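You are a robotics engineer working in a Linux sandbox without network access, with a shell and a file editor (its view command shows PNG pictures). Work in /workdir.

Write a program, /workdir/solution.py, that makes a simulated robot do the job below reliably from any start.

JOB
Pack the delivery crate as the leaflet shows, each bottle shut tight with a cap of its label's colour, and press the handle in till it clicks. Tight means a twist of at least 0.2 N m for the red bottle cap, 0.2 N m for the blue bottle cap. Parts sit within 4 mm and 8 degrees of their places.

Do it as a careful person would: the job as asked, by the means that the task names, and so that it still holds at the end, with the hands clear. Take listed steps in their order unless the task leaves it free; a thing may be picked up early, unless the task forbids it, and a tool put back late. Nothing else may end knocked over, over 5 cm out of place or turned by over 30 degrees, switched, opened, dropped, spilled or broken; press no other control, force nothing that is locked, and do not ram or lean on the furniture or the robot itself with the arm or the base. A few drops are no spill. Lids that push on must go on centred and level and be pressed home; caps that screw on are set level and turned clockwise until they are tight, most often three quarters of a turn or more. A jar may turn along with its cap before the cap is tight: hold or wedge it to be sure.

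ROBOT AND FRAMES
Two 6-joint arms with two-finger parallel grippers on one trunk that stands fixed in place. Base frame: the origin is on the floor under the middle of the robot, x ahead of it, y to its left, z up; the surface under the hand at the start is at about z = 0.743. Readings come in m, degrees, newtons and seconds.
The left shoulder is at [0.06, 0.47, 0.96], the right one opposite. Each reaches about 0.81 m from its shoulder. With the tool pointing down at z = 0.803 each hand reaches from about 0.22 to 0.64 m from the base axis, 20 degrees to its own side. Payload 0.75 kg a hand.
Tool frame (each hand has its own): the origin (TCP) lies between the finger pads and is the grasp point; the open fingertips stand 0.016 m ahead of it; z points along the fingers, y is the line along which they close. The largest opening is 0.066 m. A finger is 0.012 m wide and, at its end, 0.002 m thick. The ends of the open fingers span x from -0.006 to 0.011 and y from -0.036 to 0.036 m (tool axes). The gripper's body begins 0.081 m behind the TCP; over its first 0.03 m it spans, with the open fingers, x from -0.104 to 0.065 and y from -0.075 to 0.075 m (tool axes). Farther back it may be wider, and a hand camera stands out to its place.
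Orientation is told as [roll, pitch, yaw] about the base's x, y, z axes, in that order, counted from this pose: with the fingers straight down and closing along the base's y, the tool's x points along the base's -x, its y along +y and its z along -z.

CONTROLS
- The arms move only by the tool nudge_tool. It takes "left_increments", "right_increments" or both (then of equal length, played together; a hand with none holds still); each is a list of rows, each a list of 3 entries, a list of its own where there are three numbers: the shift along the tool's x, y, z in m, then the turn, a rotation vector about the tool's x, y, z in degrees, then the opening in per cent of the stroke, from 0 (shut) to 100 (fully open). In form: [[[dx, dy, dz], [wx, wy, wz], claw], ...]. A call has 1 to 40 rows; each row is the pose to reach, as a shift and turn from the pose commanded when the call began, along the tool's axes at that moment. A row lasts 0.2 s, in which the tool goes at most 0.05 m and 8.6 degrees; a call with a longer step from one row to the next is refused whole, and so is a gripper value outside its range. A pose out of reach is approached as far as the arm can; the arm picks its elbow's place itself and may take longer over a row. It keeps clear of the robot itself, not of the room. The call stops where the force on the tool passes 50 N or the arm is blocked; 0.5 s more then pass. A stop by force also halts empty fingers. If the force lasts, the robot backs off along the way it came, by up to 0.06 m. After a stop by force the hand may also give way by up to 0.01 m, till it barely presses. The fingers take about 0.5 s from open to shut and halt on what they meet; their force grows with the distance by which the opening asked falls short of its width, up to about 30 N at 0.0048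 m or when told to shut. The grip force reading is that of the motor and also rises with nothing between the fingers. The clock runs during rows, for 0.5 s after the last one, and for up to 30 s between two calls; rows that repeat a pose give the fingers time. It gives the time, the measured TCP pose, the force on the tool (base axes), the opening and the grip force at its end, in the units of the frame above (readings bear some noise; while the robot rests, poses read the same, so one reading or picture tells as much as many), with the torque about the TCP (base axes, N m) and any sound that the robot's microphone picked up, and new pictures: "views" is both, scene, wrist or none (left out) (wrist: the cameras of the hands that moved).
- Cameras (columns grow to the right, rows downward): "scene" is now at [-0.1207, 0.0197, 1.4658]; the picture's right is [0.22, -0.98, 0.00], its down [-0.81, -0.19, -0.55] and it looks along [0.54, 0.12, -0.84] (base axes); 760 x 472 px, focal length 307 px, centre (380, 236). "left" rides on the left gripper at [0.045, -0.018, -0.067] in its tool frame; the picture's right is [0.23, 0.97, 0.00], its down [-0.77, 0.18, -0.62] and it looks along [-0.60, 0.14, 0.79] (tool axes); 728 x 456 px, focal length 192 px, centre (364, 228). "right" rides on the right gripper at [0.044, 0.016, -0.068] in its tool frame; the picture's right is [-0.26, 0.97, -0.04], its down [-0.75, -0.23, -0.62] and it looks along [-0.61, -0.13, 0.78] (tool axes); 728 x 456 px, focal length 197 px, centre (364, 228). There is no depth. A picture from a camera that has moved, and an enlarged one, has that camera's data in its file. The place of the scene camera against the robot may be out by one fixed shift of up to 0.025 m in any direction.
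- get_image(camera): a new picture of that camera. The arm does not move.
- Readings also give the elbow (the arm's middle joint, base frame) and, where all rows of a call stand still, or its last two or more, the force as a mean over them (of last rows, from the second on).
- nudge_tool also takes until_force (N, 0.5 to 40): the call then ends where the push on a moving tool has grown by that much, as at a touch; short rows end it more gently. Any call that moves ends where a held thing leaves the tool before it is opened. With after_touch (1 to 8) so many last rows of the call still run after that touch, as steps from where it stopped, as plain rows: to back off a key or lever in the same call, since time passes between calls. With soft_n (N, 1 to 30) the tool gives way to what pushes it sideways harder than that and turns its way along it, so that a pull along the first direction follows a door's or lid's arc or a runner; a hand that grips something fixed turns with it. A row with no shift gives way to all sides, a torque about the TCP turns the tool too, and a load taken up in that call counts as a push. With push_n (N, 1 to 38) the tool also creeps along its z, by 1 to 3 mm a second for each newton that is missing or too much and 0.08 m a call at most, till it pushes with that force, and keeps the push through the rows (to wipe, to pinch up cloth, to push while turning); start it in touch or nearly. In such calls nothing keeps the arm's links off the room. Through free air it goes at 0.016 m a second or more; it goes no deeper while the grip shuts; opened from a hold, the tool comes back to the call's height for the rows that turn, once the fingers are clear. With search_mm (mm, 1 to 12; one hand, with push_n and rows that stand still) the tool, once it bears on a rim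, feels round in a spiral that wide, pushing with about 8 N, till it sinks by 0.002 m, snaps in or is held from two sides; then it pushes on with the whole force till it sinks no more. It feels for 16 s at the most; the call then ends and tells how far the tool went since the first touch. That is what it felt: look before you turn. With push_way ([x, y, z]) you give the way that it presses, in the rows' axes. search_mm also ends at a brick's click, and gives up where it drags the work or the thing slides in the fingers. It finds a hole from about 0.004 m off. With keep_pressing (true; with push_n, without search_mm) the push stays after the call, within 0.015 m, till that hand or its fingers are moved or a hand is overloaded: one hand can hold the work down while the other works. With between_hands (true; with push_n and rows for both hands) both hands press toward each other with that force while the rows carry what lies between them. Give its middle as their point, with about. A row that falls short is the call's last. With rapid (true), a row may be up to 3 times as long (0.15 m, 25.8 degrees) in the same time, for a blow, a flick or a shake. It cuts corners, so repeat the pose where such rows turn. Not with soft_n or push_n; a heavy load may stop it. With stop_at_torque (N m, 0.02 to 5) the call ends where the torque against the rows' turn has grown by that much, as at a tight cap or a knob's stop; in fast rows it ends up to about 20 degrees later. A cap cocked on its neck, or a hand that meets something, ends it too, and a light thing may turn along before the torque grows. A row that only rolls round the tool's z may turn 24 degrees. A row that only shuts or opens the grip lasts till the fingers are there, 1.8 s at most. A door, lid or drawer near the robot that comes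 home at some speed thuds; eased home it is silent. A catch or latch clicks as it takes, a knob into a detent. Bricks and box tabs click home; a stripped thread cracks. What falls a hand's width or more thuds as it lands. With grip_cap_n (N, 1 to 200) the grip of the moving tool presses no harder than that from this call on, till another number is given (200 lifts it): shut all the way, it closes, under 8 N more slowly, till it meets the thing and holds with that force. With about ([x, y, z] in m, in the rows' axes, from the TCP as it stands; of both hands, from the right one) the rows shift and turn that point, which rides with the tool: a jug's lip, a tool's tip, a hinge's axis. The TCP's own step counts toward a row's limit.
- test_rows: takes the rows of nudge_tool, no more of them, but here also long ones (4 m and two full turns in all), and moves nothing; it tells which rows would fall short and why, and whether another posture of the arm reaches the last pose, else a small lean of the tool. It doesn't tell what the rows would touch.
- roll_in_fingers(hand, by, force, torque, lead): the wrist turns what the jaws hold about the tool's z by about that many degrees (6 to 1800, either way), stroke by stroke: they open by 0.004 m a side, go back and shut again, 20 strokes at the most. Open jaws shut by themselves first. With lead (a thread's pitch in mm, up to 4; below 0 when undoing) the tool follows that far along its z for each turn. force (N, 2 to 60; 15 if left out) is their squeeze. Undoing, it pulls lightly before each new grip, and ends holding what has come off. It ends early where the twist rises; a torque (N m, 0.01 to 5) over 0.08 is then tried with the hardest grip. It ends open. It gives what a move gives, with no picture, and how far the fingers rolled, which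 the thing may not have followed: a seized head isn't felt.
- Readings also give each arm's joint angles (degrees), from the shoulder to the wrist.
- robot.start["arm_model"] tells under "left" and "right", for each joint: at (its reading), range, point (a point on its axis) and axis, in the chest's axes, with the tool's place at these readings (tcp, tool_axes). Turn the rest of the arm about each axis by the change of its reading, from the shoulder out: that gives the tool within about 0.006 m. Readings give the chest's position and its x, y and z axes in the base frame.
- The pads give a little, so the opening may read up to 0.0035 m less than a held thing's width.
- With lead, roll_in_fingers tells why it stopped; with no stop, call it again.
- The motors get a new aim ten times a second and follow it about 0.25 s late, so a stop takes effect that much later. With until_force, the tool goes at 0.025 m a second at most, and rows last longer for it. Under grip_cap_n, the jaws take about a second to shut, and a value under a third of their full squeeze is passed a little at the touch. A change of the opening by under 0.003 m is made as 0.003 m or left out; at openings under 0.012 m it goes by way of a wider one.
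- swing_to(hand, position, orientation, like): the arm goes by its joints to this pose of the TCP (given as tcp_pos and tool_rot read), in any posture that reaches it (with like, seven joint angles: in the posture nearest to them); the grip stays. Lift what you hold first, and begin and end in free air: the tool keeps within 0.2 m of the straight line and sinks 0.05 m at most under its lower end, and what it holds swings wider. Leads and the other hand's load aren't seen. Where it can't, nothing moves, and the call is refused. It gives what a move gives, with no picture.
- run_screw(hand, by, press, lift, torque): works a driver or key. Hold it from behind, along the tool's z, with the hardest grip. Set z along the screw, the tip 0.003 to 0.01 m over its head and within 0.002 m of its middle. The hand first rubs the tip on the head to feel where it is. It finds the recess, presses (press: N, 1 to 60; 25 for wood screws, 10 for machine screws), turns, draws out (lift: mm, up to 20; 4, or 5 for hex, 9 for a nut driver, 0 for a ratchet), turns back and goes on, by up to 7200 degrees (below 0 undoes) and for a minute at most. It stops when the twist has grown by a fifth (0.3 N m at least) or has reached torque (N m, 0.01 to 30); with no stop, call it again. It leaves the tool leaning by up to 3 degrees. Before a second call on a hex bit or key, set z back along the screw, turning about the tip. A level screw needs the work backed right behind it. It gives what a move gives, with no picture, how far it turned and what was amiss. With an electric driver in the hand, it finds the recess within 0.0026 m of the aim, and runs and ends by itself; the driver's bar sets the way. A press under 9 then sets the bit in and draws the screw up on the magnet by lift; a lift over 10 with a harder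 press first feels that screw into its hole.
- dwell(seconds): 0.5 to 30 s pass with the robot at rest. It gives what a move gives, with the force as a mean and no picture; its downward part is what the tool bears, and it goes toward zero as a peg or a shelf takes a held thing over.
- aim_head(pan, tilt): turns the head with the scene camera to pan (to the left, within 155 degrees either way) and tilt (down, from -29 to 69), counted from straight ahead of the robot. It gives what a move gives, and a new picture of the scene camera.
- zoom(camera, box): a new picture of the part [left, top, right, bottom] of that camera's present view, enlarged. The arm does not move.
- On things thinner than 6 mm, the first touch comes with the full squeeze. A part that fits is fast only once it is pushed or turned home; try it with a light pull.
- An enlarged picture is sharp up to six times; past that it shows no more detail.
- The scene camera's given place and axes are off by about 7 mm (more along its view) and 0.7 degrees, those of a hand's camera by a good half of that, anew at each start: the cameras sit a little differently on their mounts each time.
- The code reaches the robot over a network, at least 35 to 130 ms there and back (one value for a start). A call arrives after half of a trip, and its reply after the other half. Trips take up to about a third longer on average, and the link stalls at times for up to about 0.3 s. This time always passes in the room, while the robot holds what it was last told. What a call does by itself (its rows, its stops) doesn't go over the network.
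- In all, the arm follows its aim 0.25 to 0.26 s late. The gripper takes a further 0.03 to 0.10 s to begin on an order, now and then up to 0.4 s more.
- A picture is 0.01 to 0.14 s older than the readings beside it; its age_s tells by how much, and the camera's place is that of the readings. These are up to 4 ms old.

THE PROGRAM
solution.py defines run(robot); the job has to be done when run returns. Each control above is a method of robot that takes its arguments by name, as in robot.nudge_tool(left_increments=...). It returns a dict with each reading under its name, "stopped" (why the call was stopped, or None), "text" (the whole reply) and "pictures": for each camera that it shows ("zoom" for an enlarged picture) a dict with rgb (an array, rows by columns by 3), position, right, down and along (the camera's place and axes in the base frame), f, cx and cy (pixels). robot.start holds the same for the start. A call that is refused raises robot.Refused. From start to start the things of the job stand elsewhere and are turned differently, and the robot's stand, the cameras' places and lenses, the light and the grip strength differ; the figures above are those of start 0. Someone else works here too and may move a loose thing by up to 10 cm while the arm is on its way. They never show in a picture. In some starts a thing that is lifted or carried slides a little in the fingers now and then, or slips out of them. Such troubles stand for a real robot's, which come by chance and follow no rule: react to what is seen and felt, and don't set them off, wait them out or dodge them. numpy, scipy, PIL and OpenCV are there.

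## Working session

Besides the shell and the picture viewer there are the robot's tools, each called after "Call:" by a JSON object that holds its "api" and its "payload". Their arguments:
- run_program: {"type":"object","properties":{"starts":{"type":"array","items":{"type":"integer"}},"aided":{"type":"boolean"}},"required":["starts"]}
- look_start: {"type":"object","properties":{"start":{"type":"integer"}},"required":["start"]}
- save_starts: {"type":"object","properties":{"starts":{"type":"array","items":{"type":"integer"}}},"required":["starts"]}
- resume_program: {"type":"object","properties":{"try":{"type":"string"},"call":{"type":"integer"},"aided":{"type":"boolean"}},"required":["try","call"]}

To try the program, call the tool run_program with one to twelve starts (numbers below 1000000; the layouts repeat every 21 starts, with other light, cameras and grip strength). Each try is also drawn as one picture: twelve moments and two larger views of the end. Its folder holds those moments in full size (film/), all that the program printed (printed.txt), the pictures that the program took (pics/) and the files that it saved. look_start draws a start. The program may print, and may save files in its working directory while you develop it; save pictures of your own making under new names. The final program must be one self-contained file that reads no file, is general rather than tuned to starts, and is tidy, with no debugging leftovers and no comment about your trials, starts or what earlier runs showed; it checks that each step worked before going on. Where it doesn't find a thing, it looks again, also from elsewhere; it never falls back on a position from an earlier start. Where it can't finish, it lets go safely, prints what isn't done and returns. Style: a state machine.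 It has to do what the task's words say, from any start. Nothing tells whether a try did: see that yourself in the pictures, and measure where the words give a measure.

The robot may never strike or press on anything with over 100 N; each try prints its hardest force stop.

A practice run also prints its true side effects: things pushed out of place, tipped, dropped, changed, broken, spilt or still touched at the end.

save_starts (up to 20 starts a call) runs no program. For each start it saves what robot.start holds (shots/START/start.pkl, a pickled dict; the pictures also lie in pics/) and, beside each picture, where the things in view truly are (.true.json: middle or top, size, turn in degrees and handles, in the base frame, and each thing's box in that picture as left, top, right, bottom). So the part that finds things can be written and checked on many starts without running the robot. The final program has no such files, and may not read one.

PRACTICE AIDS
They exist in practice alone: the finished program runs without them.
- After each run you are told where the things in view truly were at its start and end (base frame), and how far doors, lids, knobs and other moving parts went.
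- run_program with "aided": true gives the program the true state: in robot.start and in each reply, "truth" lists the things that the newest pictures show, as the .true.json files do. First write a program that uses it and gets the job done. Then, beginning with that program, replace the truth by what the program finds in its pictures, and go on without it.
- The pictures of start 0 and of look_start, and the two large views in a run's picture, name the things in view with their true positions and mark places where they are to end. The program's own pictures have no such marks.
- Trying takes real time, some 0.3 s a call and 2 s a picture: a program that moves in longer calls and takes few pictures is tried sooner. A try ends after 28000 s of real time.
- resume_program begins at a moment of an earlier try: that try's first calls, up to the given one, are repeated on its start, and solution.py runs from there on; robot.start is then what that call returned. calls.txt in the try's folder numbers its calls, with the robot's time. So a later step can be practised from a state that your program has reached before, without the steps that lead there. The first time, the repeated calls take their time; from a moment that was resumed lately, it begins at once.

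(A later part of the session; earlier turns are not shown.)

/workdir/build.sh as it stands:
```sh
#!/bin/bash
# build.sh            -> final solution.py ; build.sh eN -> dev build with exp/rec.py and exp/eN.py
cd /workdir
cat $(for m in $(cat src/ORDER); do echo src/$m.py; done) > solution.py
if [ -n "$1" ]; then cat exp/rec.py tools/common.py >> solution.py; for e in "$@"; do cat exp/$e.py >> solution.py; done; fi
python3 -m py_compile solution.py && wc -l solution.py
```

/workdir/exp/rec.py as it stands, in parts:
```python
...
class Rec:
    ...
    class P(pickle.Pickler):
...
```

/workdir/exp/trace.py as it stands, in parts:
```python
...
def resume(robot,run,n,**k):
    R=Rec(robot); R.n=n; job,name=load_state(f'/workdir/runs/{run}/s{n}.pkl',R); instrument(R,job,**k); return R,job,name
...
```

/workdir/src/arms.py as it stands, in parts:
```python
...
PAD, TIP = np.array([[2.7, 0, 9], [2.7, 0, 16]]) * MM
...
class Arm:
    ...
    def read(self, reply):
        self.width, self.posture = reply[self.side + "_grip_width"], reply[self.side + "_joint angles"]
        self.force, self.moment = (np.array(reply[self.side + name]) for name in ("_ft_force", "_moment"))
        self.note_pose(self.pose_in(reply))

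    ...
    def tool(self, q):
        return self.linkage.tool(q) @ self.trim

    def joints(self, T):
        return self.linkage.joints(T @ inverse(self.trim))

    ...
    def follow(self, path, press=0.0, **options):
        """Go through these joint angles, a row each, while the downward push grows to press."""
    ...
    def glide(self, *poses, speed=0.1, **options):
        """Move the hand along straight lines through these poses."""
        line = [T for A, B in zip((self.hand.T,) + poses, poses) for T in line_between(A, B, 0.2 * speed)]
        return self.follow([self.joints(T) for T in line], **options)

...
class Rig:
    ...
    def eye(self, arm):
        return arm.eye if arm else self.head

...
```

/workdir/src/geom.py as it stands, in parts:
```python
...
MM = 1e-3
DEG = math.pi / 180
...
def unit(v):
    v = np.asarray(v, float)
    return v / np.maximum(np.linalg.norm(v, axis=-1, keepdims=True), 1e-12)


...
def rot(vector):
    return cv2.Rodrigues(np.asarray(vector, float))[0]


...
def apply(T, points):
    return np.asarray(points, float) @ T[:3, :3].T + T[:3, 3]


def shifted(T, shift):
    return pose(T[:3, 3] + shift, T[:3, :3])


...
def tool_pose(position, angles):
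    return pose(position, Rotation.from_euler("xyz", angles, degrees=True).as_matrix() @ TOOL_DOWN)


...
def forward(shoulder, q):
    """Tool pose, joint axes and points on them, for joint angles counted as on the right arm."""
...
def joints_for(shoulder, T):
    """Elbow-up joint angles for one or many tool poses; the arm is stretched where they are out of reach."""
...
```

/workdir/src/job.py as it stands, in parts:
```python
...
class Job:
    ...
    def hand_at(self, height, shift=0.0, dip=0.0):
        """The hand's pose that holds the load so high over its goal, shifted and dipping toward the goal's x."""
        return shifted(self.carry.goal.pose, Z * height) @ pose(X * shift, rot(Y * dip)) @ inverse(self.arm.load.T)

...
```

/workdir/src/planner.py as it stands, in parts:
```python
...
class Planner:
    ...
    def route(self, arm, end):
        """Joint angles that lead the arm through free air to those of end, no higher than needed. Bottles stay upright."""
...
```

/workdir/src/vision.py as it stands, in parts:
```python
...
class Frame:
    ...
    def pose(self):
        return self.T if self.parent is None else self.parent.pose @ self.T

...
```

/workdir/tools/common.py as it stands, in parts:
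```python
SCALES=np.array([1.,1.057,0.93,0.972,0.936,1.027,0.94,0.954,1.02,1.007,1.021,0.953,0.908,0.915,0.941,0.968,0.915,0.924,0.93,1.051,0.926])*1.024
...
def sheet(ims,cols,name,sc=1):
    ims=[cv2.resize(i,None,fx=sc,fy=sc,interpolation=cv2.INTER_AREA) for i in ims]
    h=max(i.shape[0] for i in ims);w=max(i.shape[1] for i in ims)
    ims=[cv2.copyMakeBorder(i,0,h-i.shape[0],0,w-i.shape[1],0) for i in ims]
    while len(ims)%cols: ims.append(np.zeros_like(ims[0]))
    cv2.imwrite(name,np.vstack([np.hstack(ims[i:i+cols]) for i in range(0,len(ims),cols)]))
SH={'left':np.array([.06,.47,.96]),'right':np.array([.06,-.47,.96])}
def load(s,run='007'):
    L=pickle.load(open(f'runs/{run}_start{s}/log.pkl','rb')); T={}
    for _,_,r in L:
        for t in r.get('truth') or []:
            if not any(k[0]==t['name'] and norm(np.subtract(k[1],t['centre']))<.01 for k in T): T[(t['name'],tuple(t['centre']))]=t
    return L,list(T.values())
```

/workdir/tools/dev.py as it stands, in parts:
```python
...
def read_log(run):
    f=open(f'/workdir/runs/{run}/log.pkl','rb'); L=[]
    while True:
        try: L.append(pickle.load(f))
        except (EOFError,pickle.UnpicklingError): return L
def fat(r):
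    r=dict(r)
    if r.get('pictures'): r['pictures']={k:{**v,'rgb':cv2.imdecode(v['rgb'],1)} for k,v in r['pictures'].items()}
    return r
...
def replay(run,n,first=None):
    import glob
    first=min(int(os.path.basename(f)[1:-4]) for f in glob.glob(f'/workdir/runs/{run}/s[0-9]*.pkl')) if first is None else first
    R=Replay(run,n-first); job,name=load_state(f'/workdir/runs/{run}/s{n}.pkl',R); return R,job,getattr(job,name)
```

```bash
cd /workdir && cat > tools/cp.py <<'EOF'
# cp.py out cols scale run n1 n2 ... : sheet of the pictures of those calls (log index)
from dev import *
L=read_log(sys.argv[4]); ims=[]
for n in map(int,sys.argv[5:]):
    for k,v in fat(L[n][2]).get('pictures',{}).items(): ims.append(cv2.putText(np.clip(v['rgb'][...,::-1]*1.3,0,255).astype(np.uint8),'%d %s'%(n,k),(5,25),0,.8,(0,255,255),2))
sheet(ims,int(sys.argv[2]),'/workdir/tmp/'+sys.argv[1]+'.jpg',float(sys.argv[3]))
EOF
cd tools; python3 cp.py f1 3 0.6 026_start4 314 316 324 325 326 327; python3 - <<'EOF'
from dev import *
L=read_log('026_start4')
for n in range(312,327):
    r=L[n][2]
    print(n,L[n][0],r.get('left_tcp_pos'),r.get('left_tool_rot'),r.get('left_grip_width'),r.get('left_grasp_force'),[(t['centre'],t['yaw'],t['tilt']) for t in r.get('truth') or [] if t['name']=='ice pack'])
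print(np.array([r[0]+r[1] for r in L[317][1]['left_increments']]))
for n in range(327,380):
    r=L[n][2]
    x=[(t['centre'],t['yaw'],t['tilt']) for t in r.get('truth') or [] if t['name']=='ice pack' and abs(t['centre'][0]-.492)>.01]
    if x: print(n,x)
EOF
```

```text
312 nudge_tool [0.2891, 0.0639, 0.8342] [2.1, 3.4, -4.0] 0.0236 33.3 [([0.492, 0.075, 0.786], 68.0, 0), ([0.284, 0.053, 0.801], -94.0, 0)]
313 dwell [0.289, 0.0641, 0.8342] [2.1, 3.4, -3.9] 0.0236 33.3 [([0.492, 0.075, 0.786], 68.0, 0), ([0.284, 0.053, 0.801], -94.0, 0)]
314 zoom None None None None [([0.492, 0.075, 0.786], 68.0, 0), ([0.284, 0.053, 0.801], -94.0, 0)]
315 zoom None None None None [([0.492, 0.075, 0.786], 68.0, 0), ([0.284, 0.053, 0.801], -94.0, 0)]
316 get_image None None None None [([0.492, 0.075, 0.786], 68.0, 0), ([0.284, 0.053, 0.801], -94.0, 0)]
317 nudge_tool [0.3148, 0.0691, 0.8963] [1.7, 3.6, -6.9] 0.0 25.6 [([0.492, 0.075, 0.786], 68.0, 0), ([0.12, 0.062, 0.164], -95.0, 90)]
318 swing_to [0.3153, 0.0689, 0.8963] [1.6, 3.5, -7.0] 0.0 25.6 [([0.492, 0.075, 0.786], 68.0, 0), ([0.12, 0.062, 0.166], -95.0, 90)]
319 nudge_tool [0.3153, 0.0689, 0.8963] [1.6, 3.5, -7.0] 0.0 25.7 [([0.492, 0.075, 0.786], 68.0, 0), ([0.12, 0.062, 0.166], -95.0, 90)]
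320 nudge_tool [0.3148, 0.0688, 0.8963] [1.6, 3.7, -6.9] 0.0121 0.0 [([0.492, 0.075, 0.786], 68.0, 0), ([0.12, 0.062, 0.166], -95.0, 90)]
321 nudge_tool [0.315, 0.0684, 0.9164] [1.6, 3.6, -7.1] 0.0121 0.1 [([0.492, 0.075, 0.786], 68.0, 0), ([0.12, 0.062, 0.166], -95.0, 90)]
322 nudge_tool [0.3386, 0.3897, 1.0875] [-0.1, -41.6, -60.1] 0.0121 0.1 [([0.492, 0.075, 0.786], 68.0, 0), ([0.12, 0.062, 0.166], -95.0, 90)]
323 dwell [0.3386, 0.3896, 1.0875] [-0.1, -41.6, -60.1] 0.0121 0.0 [([0.492, 0.075, 0.786], 68.0, 0), ([0.12, 0.062, 0.166], -95.0, 90)]
324 zoom None None None None [([0.492, 0.075, 0.786], 68.0, 0), ([0.12, 0.062, 0.166], -95.0, 90)]
325 get_image None None None None [([0.492, 0.075, 0.786], 68.0, 0), ([0.12, 0.062, 0.166], -95.0, 90)]
326 get_image None None None None [([0.492, 0.075, 0.786], 68.0, 0), ([0.12, 0.062, 0.166], -95.0, 90)]
[[ 0.    0.   -0.03 -0.14  0.2   0.16]
 [ 0.    0.   -0.06 -0.1   0.24  0.31]
 [ 0.    0.   -0.06 -0.1   0.24  0.31]
 [-0.02  0.01 -0.05 -1.15  1.08  2.98]
 [-0.05  0.02 -0.05 -0.98  1.02  7.13]
 [-0.08  0.03 -0.05 -0.76  1.   11.26]
 [-0.11  0.04 -0.05 -0.54  0.95 15.4 ]
 [-0.15  0.06 -0.05 -0.32  0.87 19.55]
 [-0.15  0.06 -0.05 -0.32  0.87 19.55]
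 [-0.14  0.06 -0.04 -0.7   1.54 19.49]
 [-0.14  0.06 -0.04 -0.7   1.54 19.49]]
327 [([0.12, 0.062, 0.166], -95.0, 90)]
328 [([0.12, 0.062, 0.166], -95.0, 90)]
329 [([0.12, 0.062, 0.166], -95.0, 90)]
330 [([0.12, 0.062, 0.166], -95.0, 90)]
331 [([0.12, 0.062, 0.166], -95.0, 90)]
332 [([0.12, 0.062, 0.166], -95.0, 90)]
333 [([0.12, 0.062, 0.166], -95.0, 90)]
334 [([0.12, 0.062, 0.166], -95.0, 90)]
335 [([0.12, 0.062, 0.166], -95.0, 90)]
336 [([0.12, 0.062, 0.166], -95.0, 90)]
337 [([0.12, 0.062, 0.166], -95.0, 90)]
338 [([0.12, 0.062, 0.166], -95.0, 90)]
339 [([0.12, 0.062, 0.166], -95.0, 90)]
340 [([0.12, 0.062, 0.166], -95.0, 90)]
341 [([0.12, 0.062, 0.166], -95.0, 90)]
342 [([0.12, 0.062, 0.166], -95.0, 90)]
343 [([0.12, 0.062, 0.166], -95.0, 90)]
344 [([0.12, 0.062, 0.166], -95.0, 90)]
345 [([0.12, 0.062, 0.166], -95.0, 90)]
346 [([0.12, 0.062, 0.166], -95.0, 90)]
347 [([0.12, 0.062, 0.166], -95.0, 90)]
348 [([0.12, 0.062, 0.166], -95.0, 90)]
349 [([0.12, 0.062, 0.166], -95.0, 90)]
350 [([0.12, 0.062, 0.166], -95.0, 90)]
351 [([0.12, 0.062, 0.166], -95.0, 90)]
352 [([0.12, 0.062, 0.166], -95.0, 90)]
353 [([0.12, 0.062, 0.166], -95.0, 90)]
354 [([0.12, 0.062, 0.166], -95.0, 90)]
355 [([0.12, 0.062, 0.166], -95.0, 90)]
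356 [([0.12, 0.062, 0.166], -95.0, 90)]
357 [([0.12, 0.062, 0.166], -95.0, 90)]
358 [([0.12, 0.062, 0.166], -95.0, 90)]
359 [([0.12, 0.062, 0.166], -95.0, 90)]
360 [([0.12, 0.062, 0.166], -95.0, 90)]
361 [([0.12, 0.062, 0.166], -95.0, 90)]
362 [([0.12, 0.062, 0.166], -95.0, 90)]
363 [([0.12, 0.062, 0.166], -95.0, 90)]
364 [([0.12, 0.062, 0.166], -95.0, 90)]
365 [([0.12, 0.062, 0.166], -95.0, 90)]
366 [([0.12, 0.062, 0.166], -95.0, 90)]
367 [([0.12, 0.062, 0.166], -95.0, 90)]
368 [([0.12, 0.062, 0.166], -95.0, 90)]
369 [([0.12, 0.062, 0.166], -95.0, 90)]
370 [([0.12, 0.062, 0.166], -95.0, 90)]
371 [([0.12, 0.062, 0.166], -95.0, 90)]
372 [([0.12, 0.062, 0.166], -95.0, 90)]
373 [([0.12, 0.062, 0.166], -95.0, 90)]
374 [([0.12, 0.062, 0.166], -95.0, 90)]
375 [([0.12, 0.062, 0.166], -95.0, 90)]
376 [([0.12, 0.062, 0.166], -95.0, 90)]
377 [([0.12, 0.062, 0.166], -95.0, 90)]
378 [([0.12, 0.062, 0.166], -95.0, 90)]
379 [([0.12, 0.062, 0.166], -95.0, 90)]
```

View /workdir/tmp/f1.jpg

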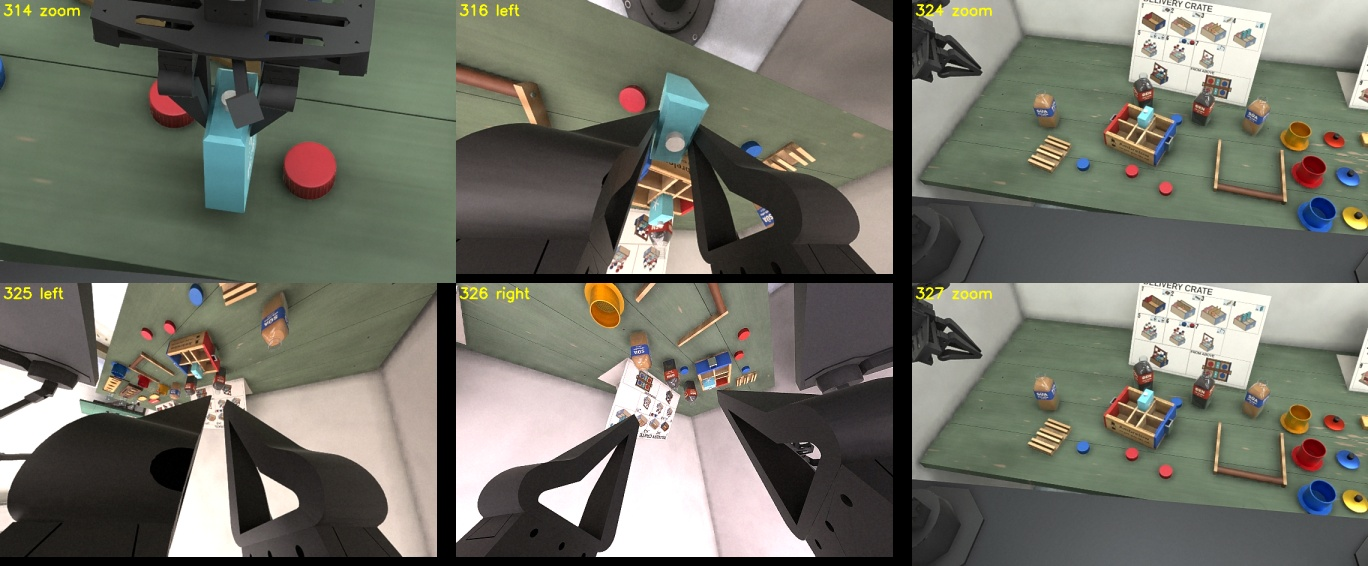

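```bash
cd /workdir && awk '$1>=425 && $1<=475' runs/026_start1/trace.txt | grep -v '^[0-9]* [0-9-]* [0-9-]' | head -40; echo ...; awk '/TIGHTEN/{c++} c==1||c==2' runs/026_start1/trace.txt | head -75
```

```text
427 APPROACH left RB cost 1.7 open 66 tilt 30 30 (-48, 30.8, 10)
432 fit 0.81 ERR [1 -3 0] 
432 GRASP
434 shut 28.8
435 move err [0.5 0.6 -4.2 0.5 0.1 0.1] F [-7 4 -5] w 28.8
439 fit 0.84 ERR [1 -2 -1] 
439 BRING
440 !! stopped in row 7 (left hand): the arm was blocked; the commanded pose is now the measured one
440 !! SETBACK the left arm was stopped: stopped in row 7 (left hand): the arm was blocked; the commanded pose is now the measured one
440 RECOVER
442 shut 28.8
442 BRING
443 move off [0.9 2.8 10.9 0.4 -0.2 0.1] F [1 -1 -4] w 28.8
443 SET_DOWN
447 fit 0.87 RB[0.9 0.2 -0.3 0.1 -0.6 -0.2] off [1.8 3.4 9.8 0.5 -0.9 -0.1]
448 move off [0 1.2 -0.2 0.1 -0.3 -0.3] F [2 -2 4] w 28.8
449 move off [-0.4 0.6 -0.3 0 -0.2 -0.2] F [3 -4 5] w 28.8
449 RELEASE
456 fit 0.84 ERR [4 -2 0] off [-0.4 0.8 0 0 0 0]
456 PLAN
459 APPROACH left RB cost 0.5 open 66 tilt 20 20 (-48, 30.8, 10)
464 fit 0.77 
464 GRASP
466 shut 28.5
467 move err [-0.5 0.9 -4.2 0.4 0.4 -0.1] F [0 1 -7] w 28.5
471 fit 0.80 RB[0 -1.0 0.7 -0.3 -0.3 -0.3] 
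471 BRING
472 move off [-1.2 4.4 73.6 0.3 -0.5 -0.4] F [-5 5 -6] w 28.5
472 ENTER
...
614 TIGHTEN
614 stroke left tilt 30 70
619 fit 0.98 ok off [0.6 -0.2 0 0 0 -0.1]
2 622 shut 37.1
1 1 3 630 fit 0.87 ok off [0.6 -0.2 0 0 0 -0.1]
-2 3 633 shut 36.8
-5 7 7 641 fit 0.98 ok off [0.3 -0.1 -0.7 0 0 0]
-6 5 644 shut 37.4
6 6 3 652 fit 0.98 ok off [0.3 -0.1 -1.3 0 0 0]
-7 7 655 shut 37.1
8 22 22 23 664 fit 0.98 ok off [0.2 -0.1 -1.9 0 0 0]
-4 5 667 shut 37.4
-3 8 7 675 fit 0.94 ok trim [-0.2 -2.0 0] off [0.2 -0.1 -1.9 0 0 0]
-8 2 678 shut 37.1
-13 4 4 686 fit 0.92 ok BC[0.2 -0.1 -1.2 0 0 0] trim [-0.1 -2.1 0.3] off [0.4 -0.2 -3.1 0 0 0]
-2 5 689 shut 37.4
13 21 16 15 698 fit 0.90 ok trim [-0.2 -2.2 0] off [0.4 -0.1 -3.7 0 0 0]
-4 3 701 shut 36.8
0 105 708 fit 0.67 ok trim [0.4 -2.0 1.7] off [0 -0.4 -3.7 0 0 0.1]
709 PLAN
713 APPROACH right BC cost 1.8 open 66 tilt 20 20 (0, 0, 127)
719 fit 0.90 
719 GRASP
721 shut 37.1
726 fit 0.86 BC[-1.7 -0.6 -0.4 -0.7 0 -0.4] 
726 BRING
727 move off [0.1 -0.4 26.4 0.5 -0.6 0.2] F [-5 -6 -1] w 37.1
727 ENTER
731 fit 0.95 ok BC[1.1 0.6 0.9 1.4 -0.2 -0.4] off [1.4 1.0 26.6 1.7 -1.2 0]
732 move off [-0.9 -0.1 19.6 0.2 -0.2 0.1] F [1 1 1] w 37.1
733 move off [-0.9 -0.8 15.2 -0.1 0 0.3] F [4 5 0] w 37.1
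734 move off [-0.4 0.6 0.9 0.2 -0.1 -0.1] F [1 0 4] w 37.1
738 fit 0.95 ok BC[-0.8 0.7 -0.8 1.3 0.6 -0.1] off [0.1 0.5 0.4 1.7 0.8 -0.4]
738 SINK
739 move off [0 1.2 0.9 0.5 -0.1 0] F [-5 -5 -1] w 37.1
740 move off [-0.4 1.6 0.8 0.5 0 0] F [-3 -5 6] w 37.1
744 fit 0.95 ok off [-0.2 1.6 1.0 0.6 0.1 0.1]
744 RELEASE
751 fit 0.94 ok off [-0.4 -0.7 0.5 0 0 0]
751 PLAN
751 TIGHTEN
751 stroke left tilt 20 80
757 fit 0.99 ok off [-0.7 -0.1 -0.2 0 0 -0.1]
758 move err [0 -1.2 4.7 -0.2 -0.1 -0.6] F [5 -7 2] w 49.9
2 760 shut 36.8
10 6 11 12 10 770 fit 0.98 ok off [0 -0.2 -0.3 0 0 0]
-4 4 773 shut 37.1
6 1 2 781 fit 0.96 ok off [0.1 -0.4 -0.9 0 0 -0.1]
-4 1 784 shut 37.1
12 7 8 12 793 fit 0.95 ok off [0.1 -0.3 -1.6 0 0 -0.1]
-5 6 796 shut 37.4
9 12 10 804 fit 0.99 ok off [0.3 -0.3 -2.3 0 0 -0.1]
-4 4 807 shut 37.4
11 12 9 815 fit 0.97 ok off [0.3 -0.3 -2.9 0 0 -0.1]
-6 5 818 shut 37.4
8 11 31 826 fit 0.96 ok off [0.3 -0.2 -3.5 0 0 -0.1]
-8 3 829 shut 37.4
116 835 fit 0.97 ok BC[-1.1 -0.2 -0.7 0 0 -0.1] off [-0.8 -0.4 -4.3 0 0 -0.2]
836 PLAN
840 APPROACH left RC cost 1.3 open 66 tilt 10 10 (0, 0, 127)
845 fit 0.99 ok 
845 GRASP
847 shut 36.5
852 fit 0.69 ok RC[3.5 -4.2 0.9 -0.3 -0.4 -0.5] trim [-0.1 -4.1 -3.0] 
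852 BRING
853 move off [6.3 3.0 25.2 0.1 -0.2 0] F [1 -1 1] w 36.5
853 ENTER
857 fit 0.95 ok RC[-2.7 3.0 -0.9 0.8 -1.0 -2.2] off [3.3 6.3 24.2 0.9 -1.1 -1.9]
858 move off [0.6 0.2 21.3 0.2 0.1 -0.2] F [-5 5 -1] w 36.5
859 move off [0.2 0.1 17.7 0.1 0.1 -0.1] F [3 -3 0] w 36.5
860 move off [1.9 0.6 0.6 0.2 -0.2 0] F [0 0 3] w 36.8
864 fit 0.93 ERR [3 -1 -2] off [1.4 0.7 0 0 -0.4 0.4]
864 SINK
865 move off [1.9 0.2 0 0.2 -0.3 0.1] F [-4 4 -1] w 36.8
866 move off [1.6 0.8 0 -0.1 -0.4 -0.1] F [2 -2 6] w 36.8
```

```bash
cd /workdir/tools; python3 - <<'EOF'
from dev import *
L=read_log('026_start1')
for n,side in ((440,'left'),(515,'right')):
    for k in (n-4,n,n+1):
        r=L[k][2]; print(k,L[k][0],r['time'],r.get(side+'_tcp_pos'),r.get(side+'_tool_rot'),r[side+'_ft_force'],r[side+'_joint angles'])
    R,job,_=replay('026_start1',n-1); a=job.arm
    for row in L[n][1][side+'_increments']:
        T=a.commanded@pose(row[0],rot(np.array(row[1])*DEG)); print('  ',(T[:3,3]/MM).round(),(joints_for(a.shoulder,T)/DEG).round(1))
EOF
cd ..; for s in 0 2; do grep -A1 -E 'TIGHTEN' runs/026_start$s/trace.txt | grep stroke | tr '\n' ' '; echo; grep -E '^[-0-9]+ [-0-9 ]+ fit' runs/026_start$s/trace.txt | sed -E 's/[0-9]+ fit.*off \[\S+ \S+ (\S+).*/(\1)/' | tr '\n' '|'; echo; grep -E ' C\[' runs/026_start$s/trace.txt; done
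```

```text
436 dwell 496.0 [0.669, 0.166, 0.9074] [4.6, -28.7, -31.8] [-5.7, 4.0, -4.3] [27.2, 57.1, 0.0, 31.1, -2.7, 62.9, -2.9]
440 nudge_tool 498.7 [0.648, 0.1781, 0.8946] [4.2, -21.1, -31.2] [2.4, -1.8, -3.5] [27.2, 57.0, 0.0, 31.7, -2.9, 70.0, -2.8]
441 swing_to 499.5 [0.6474, 0.1784, 0.894] [4.2, -20.8, -31.2] [-3.2, 1.6, -5.3] [27.2, 57.0, 0.0, 31.6, -2.9, 70.3, -2.8]
   [674. 164. 935.] [-27.3  56.4  28.1   2.9  64.    2.7]
   [674. 164. 935.] [-27.3  56.4  28.1   2.9  64.    2.7]
   [668. 167. 958.] [-27.3  52.9  30.4   2.9  64.8   2.5]
   [662. 170. 982.] [-27.3  50.1  31.4   2.9  66.2   2.4]
   [ 652.  176. 1012.] [-27.3  47.1  31.4   3.   69.3   2.3]
   [ 644.  180. 1051.] [-27.3  45.   28.1   3.1  73.4   2.2]
   [ 644.  180. 1051.] [-27.3  45.   28.1   3.1  73.4   2.2]
   [ 614.  162. 1041.] [-30.2  37.3  43.8   4.   66.3   0.4]
   [ 586.  148. 1039.] [-32.9  31.9  53.6   5.1  61.9  -1.8]
   [ 557.  137. 1038.] [-35.6  27.3  61.6   6.2  58.5  -4. ]
   [ 529.  127. 1036.] [-38.3  23.2  68.5   7.4  55.8  -6.4]
   [ 501.  119. 1035.] [-41.   19.4  74.7   8.7  53.4  -9. ]
   [ 501.  119. 1035.] [-41.   19.4  74.7   8.7  53.4  -9. ]
   [ 501.  118. 1010.] [-41.   20.7  77.2   8.9  50.5  -9.2]
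   [502. 117. 984.] [-41.   22.3  79.3   9.1  47.7  -9.5]
   [502. 117. 984.] [-41.   22.3  79.3   9.1  47.7  -9.5]
511 dwell 569.2 [0.6782, -0.1271, 0.9123] [3.0, -41.5, 34.7] [1.2, -1.1, -7.4] [26.7, 54.1, 0.0, 40.8, 11.7, 44.8, -14.5]
515 nudge_tool 571.9 [0.6617, -0.1337, 0.9214] [4.6, -33.4, 34.2] [-2.9, -1.9, -4.4] [26.7, 56.1, 0.0, 32.1, 10.0, 59.6, -11.5]
516 swing_to 572.7 [0.6625, -0.1333, 0.9203] [4.5, -33.6, 34.1] [5.2, 3.6, -2.9] [26.7, 56.2, 0.0, 32.1, 10.0, 59.2, -11.5]
   [ 682. -125.  985.] [ 26.7  50.6  35.8  11.2  48.3 -13.4]
   [ 681. -125.  992.] [ 26.7  53.5  27.9  10.4  55.4 -12. ]
   [ 681. -125.  992.] [ 26.7  53.5  27.9  10.4  55.4 -12. ]
   [ 673. -128. 1019.] [ 26.7  49.8  30.3  10.4  55.9 -11.9]
   [ 662. -134. 1048.] [ 26.7  45.8  32.   10.1  58.2 -11.5]
   [ 651. -139. 1088.] [ 26.7  42.9  30.3   9.9  61.5 -11. ]
   [ 639. -145. 1117.] [ 26.7  41.   28.    9.6  65.8 -10.3]
   [ 639. -145. 1117.] [ 26.7  41.   28.    9.6  65.8 -10.3]
   [ 632. -132. 1118.] [28.1 41.  28.   8.9 65.4 -9.2]
   [ 615. -103. 1118.] [31.7 41.  27.9  6.8 65.  -6. ]
   [ 596.  -74. 1118.] [35.2 41.  27.9  4.6 64.7 -2.8]
   [ 575.  -46. 1118.] [38.8 41.  27.9  2.4 64.5  0.4]
   [ 556.  -16. 1093.] [42.4 43.1 28.   0.2 64.4  3.7]
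   [ 532.    9. 1093.] [45.9 43.1 28.  -2.  64.5  7. ]
   [ 505.   31. 1082.] [49.5 43.1 29.3 -4.2 64.9 10.2]
   [ 478.   53. 1082.] [53.1 43.1 29.4 -6.4 65.2 13.4]
   [ 450.   73. 1082.] [56.6 43.1 29.4 -8.5 65.5 16.7]
   [ 420.   91. 1081.] [ 60.2  43.1  29.5 -10.7  66.   19.8]
   [ 420.   91. 1081.] [ 60.2  43.1  29.5 -10.7  66.   19.8]
   [ 427.  102. 1055.] [ 60.2  45.5  30.4 -11.   62.5  20.6]
   [ 434.  114. 1037.] [ 60.2  48.8  28.1 -11.2  60.1  21.2]
   [ 434.  114. 1037.] [ 60.2  48.8  28.1 -11.2  60.1  21.2]
   [ 432.  112. 1020.] [ 60.2  44.9  39.3 -12.4  52.3  23.4]
   [ 432.  112. 1020.] [ 60.2  44.9  39.3 -12.4  52.3  23.4]
541 stroke left tilt 30 90 658 stroke left tilt 15 110 767 stroke left tilt 10 110 876 stroke left tilt 0 180 
5 4 7 2 (-0.6)|2 8 2 3 (-1.4)|9 11 14 6 (-2.0)|-1 4 3 3 (-2.7)|2 3 9 24 (-3.4)|53 (-3.1)|8 9 1 7 4 (-1.0)|5 8 6 8 4 (-2.0)|3 1 7 8 6 (-2.9)|4 6 5 15 26 (-3.5)|43 (-3.5)|6 5 10 5 9 (-0.6)|11 4 7 7 5 (-2.7)|7 6 1 11 6 (-2.7)|7 3 5 16 25 (-4.4)|30 50 (-4.4)|12 11 7 6 7 8 9 (-1.7)|10 10 8 5 9 9 10 (-3.1)|11 7 38 (-3.8)|
226 fit 0.76 ok IP[0.6 2.0 0.8 0.9 -0.3 -2.7] C[0.4 -0.4 -1.4] off [-1.0 -0.2 0.6 0.9 0 -1.4]
53 615 fit 0.99 ok C[-0.5 0 -1.1] off [0.7 -1.3 -3.1 0 0 -0.3]
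30 50 834 fit 0.97 ok C[-1.4 -3.8 -3.5] off [0.2 0 -4.4 0 0 -0.1]
508 stroke left tilt 15 90 624 stroke left tilt 10 160 737 stroke left tilt 0 180 828 stroke left tilt 0 180 
5 9 9 8 (-0.6)|8 4 4 6 (-1.3)|5 10 9 9 (-2.1)|4 2 5 7 (-2.8)|10 11 12 20 (-3.3)|49 (-3.7)|5 2 2 8 8 4 8 (-1.0)|5 6 6 9 6 7 7 (-2.3)|7 4 7 5 28 51 (-3.4)|6 4 6 7 4 7 10 (-0.5)|4 3 5 5 7 7 6 (-3.2)|4 5 14 20 29 54 (-3.8)|5 9 7 5 3 9 6 (-1.5)|10 4 3 7 4 4 9 (-2.8)|4 4 22 30 45 (-3.3)|
717 fit 0.85 ok RC[0.7 2.0 1.2 -0.6 -0.9 0.3] C[0.1 -1.2 -0.1] off [1.3 -1.3 27.0 -1.0 -0.7 0.3]
4 5 14 20 29 54 786 fit 0.88 ok C[0.1 0.7 -0.9] off [0.3 0.1 -3.8 0 0 0.1]
```

```bash
cd /workdir/tools; cat > t40.py <<'EOF'
# shoulder torque along bottle carries
from dev import *
def tau(sh,q,m):
    T,axes,points=forward(sh,q)
    masses=((1,0.50,0.3*points[1]+0.7*points[2]),(2,0.46,0.38*points[2]+0.62*points[3]),(5,0.47,points[3]+0.095*T[:3,2]),(5,m,apply(T,PAD)))
    return sum(9.81*mass*(np.cross(Z,place-points)*axes).sum(1)*(np.arange(6)<=last) for last,mass,place in masses)
if __name__=='__main__':
  for run in sys.argv[1:]:
    L=read_log(run); s=int(run.split('start')[1])%21; last=None
    for n,(c,k,r) in enumerate(L):
        for side in ('left','right'):
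            if c=='nudge_tool' and side+'_increments' in k and last and abs(last[side+'_grip_width']/MM-(30*SCALES[s]-3.3))<1.1 and last[side+'_grasp_force']>10:
                q0,q1=(joints_for(SH[side],tool_pose(x[side+'_tcp_pos'],x[side+'_tool_rot'])) for x in (last,r)); m=.265*(SCALES[s]/SCALES[3])**3
                if max(tau(SH[side],q,m)[1] for q in (q0,q1))>7.2 and (q1[1]<q0[1]-.2*DEG or r['stopped'] or len(k[side+'_increments'])>6): print(run,n,side[0],len(k[side+'_increments']),'q1 %.1f>%.1f q2 %.1f>%.1f'%(q0[1]/DEG,q1[1]/DEG,q0[2]/DEG,q1[2]/DEG),'tau %.2f %.2f'%tuple(tau(SH[side],q,m)[1] for q in (q0,q1)),'dt %.1f'%(r['time']-last['time']),bool(r['stopped']))
        if 'left_tcp_pos' in r: last=r
EOF
python3 t40.py 026_start0 026_start1 026_start2 016_start3
```

```text
026_start0 348 r 13 q1 24.6>43.8 q2 90.7>46.4 tau 5.94 7.44 dt 4.1 False
026_start0 353 r 3 q1 43.8>43.6 q2 46.4>47.4 tau 7.44 7.43 dt 2.1 False
026_start0 385 r 3 q1 57.4>56.5 q2 39.5>36.2 tau 8.08 8.07 dt 1.4 False
026_start0 390 r 19 q1 56.4>27.6 q2 36.2>78.4 tau 8.07 6.55 dt 5.3 False
026_start0 470 l 3 q1 45.2>43.8 q2 58.7>56.4 tau 7.43 7.40 dt 1.3 False
026_start0 475 l 19 q1 43.8>16.0 q2 56.5>92.8 tau 7.40 5.59 dt 5.1 False
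026_start1 307 r 3 q1 57.0>55.4 q2 45.4>43.6 tau 7.83 7.83 dt 1.2 False
026_start1 312 r 20 q1 55.4>50.7 q2 43.7>42.3 tau 7.82 7.99 dt 5.5 False
026_start1 355 l 21 q1 28.1>44.3 q2 84.4>43.6 tau 6.61 7.76 dt 5.6 False
026_start1 371 l 3 q1 46.5>46.0 q2 53.4>54.4 tau 7.81 7.79 dt 1.3 False
026_start1 398 l 22 q1 62.7>29.5 q2 28.5>78.1 tau 8.73 6.90 dt 6.0 False
026_start1 440 l 16 q1 56.9>56.8 q2 31.4>31.9 tau 8.28 8.14 dt 2.7 True
026_start1 443 l 24 q1 57.0>42.4 q2 31.7>61.0 tau 8.14 6.98 dt 5.7 False
026_start1 515 r 24 q1 54.0>56.0 q2 40.9>32.2 tau 8.36 8.31 dt 2.7 True
026_start1 518 r 7 q1 56.1>40.3 q2 32.3>68.3 tau 8.32 7.58 dt 2.2 False
026_start1 542 r 3 q1 42.3>40.7 q2 71.9>70.6 tau 7.56 7.54 dt 1.2 False
026_start1 547 r 23 q1 40.7>46.0 q2 70.5>49.6 tau 7.54 8.00 dt 6.0 False
026_start1 552 r 4 q1 46.0>44.4 q2 49.6>54.4 tau 8.00 7.93 dt 2.7 False
026_start2 435 r 3 q1 54.9>52.2 q2 57.8>57.1 tau 7.31 7.29 dt 1.2 False
026_start2 440 r 21 q1 52.2>52.7 q2 57.1>47.0 tau 7.29 7.69 dt 5.3 False
026_start2 447 r 7 q1 53.6>54.7 q2 47.7>48.2 tau 7.71 7.72 dt 1.9 False
016_start3 278 l 3 q1 53.3>52.6 q2 45.0>42.5 tau 7.64 7.62 dt 1.1 False
016_start3 283 l 20 q1 52.5>29.3 q2 42.6>74.0 tau 7.62 6.21 dt 5.3 False
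016_start3 314 l 3 q1 50.4>49.1 q2 50.7>49.3 tau 7.48 7.44 dt 1.1 False
016_start3 319 l 17 q1 49.1>31.0 q2 49.2>52.0 tau 7.44 6.51 dt 4.8 False
016_start3 357 r 25 q1 40.9>51.3 q2 73.4>43.9 tau 6.85 7.80 dt 6.1 False
016_start3 362 r 2 q1 51.3>48.5 q2 43.8>51.6 tau 7.80 7.69 dt 2.1 False
016_start3 368 r 7 q1 49.7>52.6 q2 52.3>55.2 tau 7.71 7.76 dt 3.0 False
```

```bash
cd /workdir/tools; python3 - <<'EOF'
from t40 import *
for run,items in (('026_start1',((393,'left'),(398,'left'),(435,'left'),(443,'left'),(510,'right'),(518,'right'))),('026_start0',((385,'right'),(390,'right')))):
  L=read_log(run); s=int(run[-1]); m=.265*(SCALES[s]/SCALES[3])**3
  for n,side in items:
    last=[L[k][2] for k in range(n-5,n) if 'left_tcp_pos' in L[k][2]][-1]; r=L[n][2]
    print(n,'dt %.1f'%(r['time']-last['time']),last[side+'_joint angles'],last[side+'_ft_force'],'->',r[side+'_joint angles'],r[side+'_ft_force'])
    if not os.path.exists(f'../runs/{run}/s{n-1}.pkl'): continue
    R,job,_=replay(run,n-1); a=job.arm
    qs=[joints_for(a.shoulder,a.commanded@pose(row[0],rot(np.array(row[1])*DEG))) for row in L[n][1][side+'_increments']]
    print('    ',' '.join('%.0f/%.0f'%(q[1]/DEG,q[2]/DEG) for q in qs))
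EOF
awk '$1>=385 && $1<=425' ../runs/026_start1/trace.txt
```

```text
393 dt 1.2 [41.0, 63.1, 0.0, 32.2, -18.6, 37.4, 20.1] [-7.2, 6.0, 0.7] -> [41.0, 63.1, 0.0, 27.8, -16.9, 41.8, 18.2] [-1.0, -1.0, -6.2]
398 dt 6.0 [41.0, 63.1, 0.0, 27.8, -16.9, 41.9, 18.2] [0.4, -0.1, -5.2] -> [41.6, 29.7, 0.0, 78.0, 41.6, 41.1, -64.7] [1.1, -0.5, -0.9]
     55/32 50/34 47/35 45/32 43/28 43/28 41/34 38/39 36/43 34/47 32/50 30/53 28/56 27/59 25/62 24/64 24/64 25/67 26/70 27/74 29/78 29/78
435 dt 1.2 [27.2, 56.5, 0.0, 36.3, -2.2, 57.9, -3.1] [1.5, 0.1, 1.3] -> [27.2, 57.1, 0.0, 31.1, -2.7, 62.9, -2.9] [-7.4, 3.7, -5.4]
443 dt 5.7 [27.2, 57.0, 0.0, 31.6, -2.9, 70.3, -2.8] [-2.4, 2.0, -4.4] -> [25.4, 42.5, 0.0, 61.0, -34.7, 82.8, 102.4] [1.0, -1.4, -3.5]
     56/28 56/28 53/28 53/28 52/31 51/34 50/37 49/39 48/41 47/43 46/45 45/46 44/48 44/49 43/51 42/53 41/54 41/55 40/57 40/58 39/59 39/59 41/60 41/60
510 dt 1.3 [26.7, 54.3, 0.0, 44.0, 12.5, 40.6, -15.4] [-7.6, -3.7, 0.0] -> [26.7, 54.1, 0.0, 40.8, 11.8, 44.7, -14.5] [-0.2, 0.1, -7.3]
518 dt 2.2 [26.7, 56.2, 0.0, 32.1, 10.0, 59.2, -11.5] [5.8, 3.7, -3.3] -> [34.1, 40.4, 0.0, 68.2, -17.1, 32.9, 30.2] [5.5, 3.7, -6.1]
     51/36 47/45 44/51 42/57 39/63 37/68 37/68
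385 dt 1.4 [33.5, 57.5, 0.0, 39.3, -6.0, 44.2, 12.0] [-8.1, -5.1, 0.6] -> [33.5, 56.6, 0.0, 36.0, -5.3, 48.4, 11.0] [2.9, 1.5, -5.4]
390 dt 5.3 [33.5, 56.5, 0.0, 36.0, -5.3, 48.3, 11.0] [3.0, 1.9, -3.5] -> [49.2, 27.6, 0.0, 78.3, 11.0, 35.1, -13.1] [1.4, 1.2, -1.5]
     56/29 56/29 52/31 48/33 44/31 42/29 42/29 41/33 36/41 33/47 30/53 27/57 25/62 22/66 22/66 25/69 25/74 27/78 27/78
385 APPROACH left BB cost 3.3 open 66 tilt 50 50 (48, -30.8, 10)
386 move err [1.8 3.3 -3.9 0.1 0.4 0.4] F [-1 1 1] w 65.6
390 fit 0.82 ok 
390 GRASP
392 shut 29.4
397 fit 0.81 ok BB[-0.6 -0.4 -0.6 -0.2 0.2 0.9] 
397 BRING
398 move off [0.6 1.0 73.1 0.6 -0.2 0] F [1 0 -1] w 29.1
398 ENTER
402 fit 0.85 ok off [-0.5 0.5 72.9 0.4 0 0.6]
403 move off [-0.4 1.1 66.5 0.3 0.2 0] F [2 -1 -2] w 29.1
404 move off [0.1 1.3 59.8 0.2 -0.1 -0.1] F [0 -1 -2] w 29.1
405 move off [1.2 0.9 46.1 0.2 -0.1 0.2] F [1 -1 -1] w 29.1
409 fit 0.86 ok BB[0.5 1.8 0.2 0.6 -0.4 0.1] off [1.4 1.9 46.2 0.9 -0.5 0.2]
409 SINK
410 move off [-0.1 1.1 26.7 0.6 -0.1 0] F [1 -2 -2] w 29.1
411 move off [1.1 1.4 11.9 0.6 0 0.3] F [0 0 -1] w 29.1
412 move off [0.5 -0.9 0.3 0 0 -0.1] F [-1 -1 0] w 29.1
413 move off [0.7 -2.0 0.1 -0.4 -0.1 0.1] F [2 0 5] w 29.1
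417 fit 0.91 ok BB[-0.3 1.3 0.1 0.5 0.3 -0.1] off [-0.1 -1.0 0.2 0 0 0]
417 RELEASE
424 fit 0.90 ok BB[1.0 -0.8 -0.1 0 0 -0.1] off [1.0 -0.8 0.2 0 0 -0.1]
424 PLAN
```

```bash
cd /workdir
cat > exp/e17.py <<'EOF'
def tau(sh,q,m):
    T,axes,points=forward(sh,q)
    masses=((1,0.50,0.3*points[1]+0.7*points[2]),(2,0.46,0.38*points[2]+0.62*points[3]),(5,0.47,points[3]+0.095*T[:3,2]),(5,m,apply(T,PAD)))
    return sum(9.81*mass*(np.cross(Z,place-points)*axes).sum(1)*(np.arange(6)<=last) for last,mass,place in masses)
def run(robot):
    n=439 if robot.start['left_tcp_pos'][1]>.1 else 397
    R,job,name=resume(robot,'026_start1',n,pics=False,save=False); a=job.arm
    def show(tag,q): print(tag,'want %.1f %.1f got %.1f %.1f tau %.2f z %.0f'%(*(q[1:3]/DEG),*(a.q[1:3]/DEG),tau(a.shoulder,a.q,.34)[1],(a.load.pose[2,3]-job.place.table.T[2,3])/MM),a.force,a.moment)
    q0=a.q.copy()
    for d in (1,2,4):
        q=q0-np.eye(6)[1]*d*DEG; a.follow([q]); show(d,q)
    R.dwell(seconds=2); a.read(R.last); show('wait',q); a.follow([a.q])
    for k in range(14):
        T=a.hand.T; inward=-unit((T[:3,3]-a.shoulder)*(1,1,0))
        G=shifted(T,inward*.008+Z*.008); a.glide(G,speed=.03); show(k,a.joints(G))
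EOF
./build.sh trace e17
```

```text
2178 solution.py
```

Call:
{"api": "resume_program", "payload": {"try": "026_start1", "call": 439, "aided": true}}

```text
start 1: the program ran to its end; ended at 516 s after 19 calls; force stops 0; side effects: crate red0 is still touched; picture: runs/027_start1/film.png
truly, at the start (base frame, m): long divider middle [0.448, 0.368, 0.777], turned 105.0 degrees; short divider middle [0.406, 0.357, 0.777], turned 105.0 degrees; ice pack middle [0.597, -0.172, 0.795], turned 27.0 degrees; short divider middle [0.364, 0.346, 0.777], turned 105.0 degrees; ice pack middle [0.555, -0.292, 0.795], turned 161.0 degrees; black coffee bottle middle [0.671, 0.17, 0.818], turned 15.0 degrees; black coffee bottle middle [0.681, -0.125, 0.818], turned -81.0 degrees; milk coffee bottle middle [0.653, 0.02, 0.818], turned 153.0 degrees; milk coffee bottle middle [0.612, 0.342, 0.818], turned 130.0 degrees; red bottle cap middle [0.336, 0.035, 0.753], turned 28.0 degrees; red bottle cap middle [0.388, 0.237, 0.753], turned 63.0 degrees; blue bottle cap middle [0.289, -0.184, 0.753], turned -21.0 degrees; blue bottle cap middle [0.538, 0.219, 0.753], turned 165.0 degrees; carrying handle middle [0.425, -0.2, 0.754], turned -89.0 degrees; delivery crate middle [0.482, 0.066, 0.779], turned -78.0 degrees; slotted stand middle [0.406, 0.357, 0.754], turned -75.0 degrees
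truly, at the end (base frame, m): long divider middle [0.482, 0.066, 0.781], turned 102.0 degrees; short divider middle [0.478, 0.084, 0.781], turned 12.0 degrees; ice pack middle [0.448, 0.059, 0.806], turned 102.0 degrees; ice pack middle [0.515, 0.074, 0.806], turned 102.0 degrees; black coffee bottle middle [0.566, 0.225, 0.891], turned 16.0 degrees; black coffee bottle middle [0.681, -0.125, 0.818], turned -81.0 degrees; milk coffee bottle middle [0.461, 0.007, 0.829], turned 102.0 degrees; milk coffee bottle middle [0.526, 0.022, 0.829], turned 103.0 degrees; red bottle cap middle [0.336, 0.035, 0.753], turned 28.0 degrees; red bottle cap middle [0.388, 0.237, 0.753], turned 63.0 degrees; blue bottle cap middle [0.289, -0.184, 0.753], turned -21.0 degrees; blue bottle cap middle [0.538, 0.219, 0.753], turned 165.0 degrees; carrying handle middle [0.425, -0.2, 0.754], turned -89.0 degrees; delivery crate middle [0.482, 0.066, 0.779], turned -78.0 degrees; slotted stand middle [0.401, 0.356, 0.754], turned -76.0 degrees; blue drip filter middle [0.311, -0.398, 0.774], turned -112.0 degrees
1 want 56.0 31.4 got 56.7 30.7 tau 8.28 z 28 [10.0 -6.0 -3.7] [0.1 0.1 0.0]
2 want 55.0 31.4 got 56.2 30.8 tau 8.26 z 32 [ 7.4 -3.7 -5.4] [-0.1 -0.0 -0.0]
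4 want 53.0 31.4 got 54.0 31.1 tau 8.22 z 57 [ 6.2 -4.0 -5.2] [ 0.1  0.0 -0.0]
wait want 53.0 31.4 got 54.0 31.1 tau 8.22 z 57 [ 6.5 -3.2 -4.6] [ 0.0 -0.0  0.0]
0 want 50.5 36.2 got 51.2 36.2 tau 8.11 z 57 [10.2 -5.4 -3.6] [0.0 0.1 0.0]
1 want 48.0 40.6 got 49.1 39.8 tau 8.01 z 58 [11.4 -6.2 -3.4] [ 0.1  0.1 -0.0]
2 want 46.1 43.7 got 46.8 43.7 tau 7.90 z 58 [10.2 -5.2 -3.8] [0.1 0.0 0.0]
3 want 44.1 47.1 got 44.9 46.9 tau 7.80 z 58 [ 9.7 -5.4 -3.9] [ 0.1  0.0 -0.0]
4 want 42.4 50.0 got 43.0 50.0 tau 7.69 z 59 [ 9.7 -4.9 -4.2] [ 0.1  0.1 -0.0]
5 want 40.6 52.9 got 41.2 52.9 tau 7.58 z 60 [ 8.9 -4.5 -3.6] [0.0 0.1 0.0]
6 want 38.9 55.6 got 39.4 55.9 tau 7.47 z 61 [ 8.4 -4.3 -4.3] [0.1 0.1 0.0]
7 want 37.1 58.4 got 37.7 58.4 tau 7.37 z 62 [ 7.8 -4.1 -4.7] [0.0 0.1 0.0]
8 want 35.5 60.8 got 36.2 60.7 tau 7.27 z 64 [ 7.3 -4.4 -5.0] [ 0.0 -0.0  0.0]
9 want 34.0 63.0 got 34.6 63.1 tau 7.16 z 65 [ 7.1 -3.2 -3.9] [-0.0 -0.1  0.0]
10 want 32.5 65.1 got 33.0 65.3 tau 7.05 z 68 [ 6.4 -3.6 -4.1] [ 0.0 -0.1  0.0]
11 want 30.9 67.2 got 31.6 67.3 tau 6.95 z 69 [ 7.1 -3.0 -4.7] [-0.0 -0.0 -0.0]
12 want 29.5 69.2 got 30.1 69.2 tau 6.84 z 71 [ 6.7 -2.5 -3.9] [-0.0 -0.1  0.0]
13 want 28.1 70.9 got 28.7 71.0 tau 6.73 z 73 [ 6.3 -3.6 -4.1] [-0.0  0.0 -0.1]
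```

```bash
cd /workdir; python3 - <<'EOF'
s=open('exp/e17.py').read()
s=s[:s.index('    q0=a.q.copy()')]+'''    q0=a.q.copy(); end=a.joints(job.hand_at(job.hover)); a.trim=np.eye(4); P=job.planner.route(a,end)
    for k in (2,4,5,6,9):
        t=R.last['time']
        try: a.follow(P[:k])
        except Setback as e: print(R.last['text'][:300])
        show((k,round(R.last['time']-t,1)),P[k-1])
        a.glide(a.tool(q0),speed=.08); show('back',q0)
'''
open('exp/e18.py','w').write(s)
EOF
./build.sh trace e18
```

```text
2178 solution.py
```

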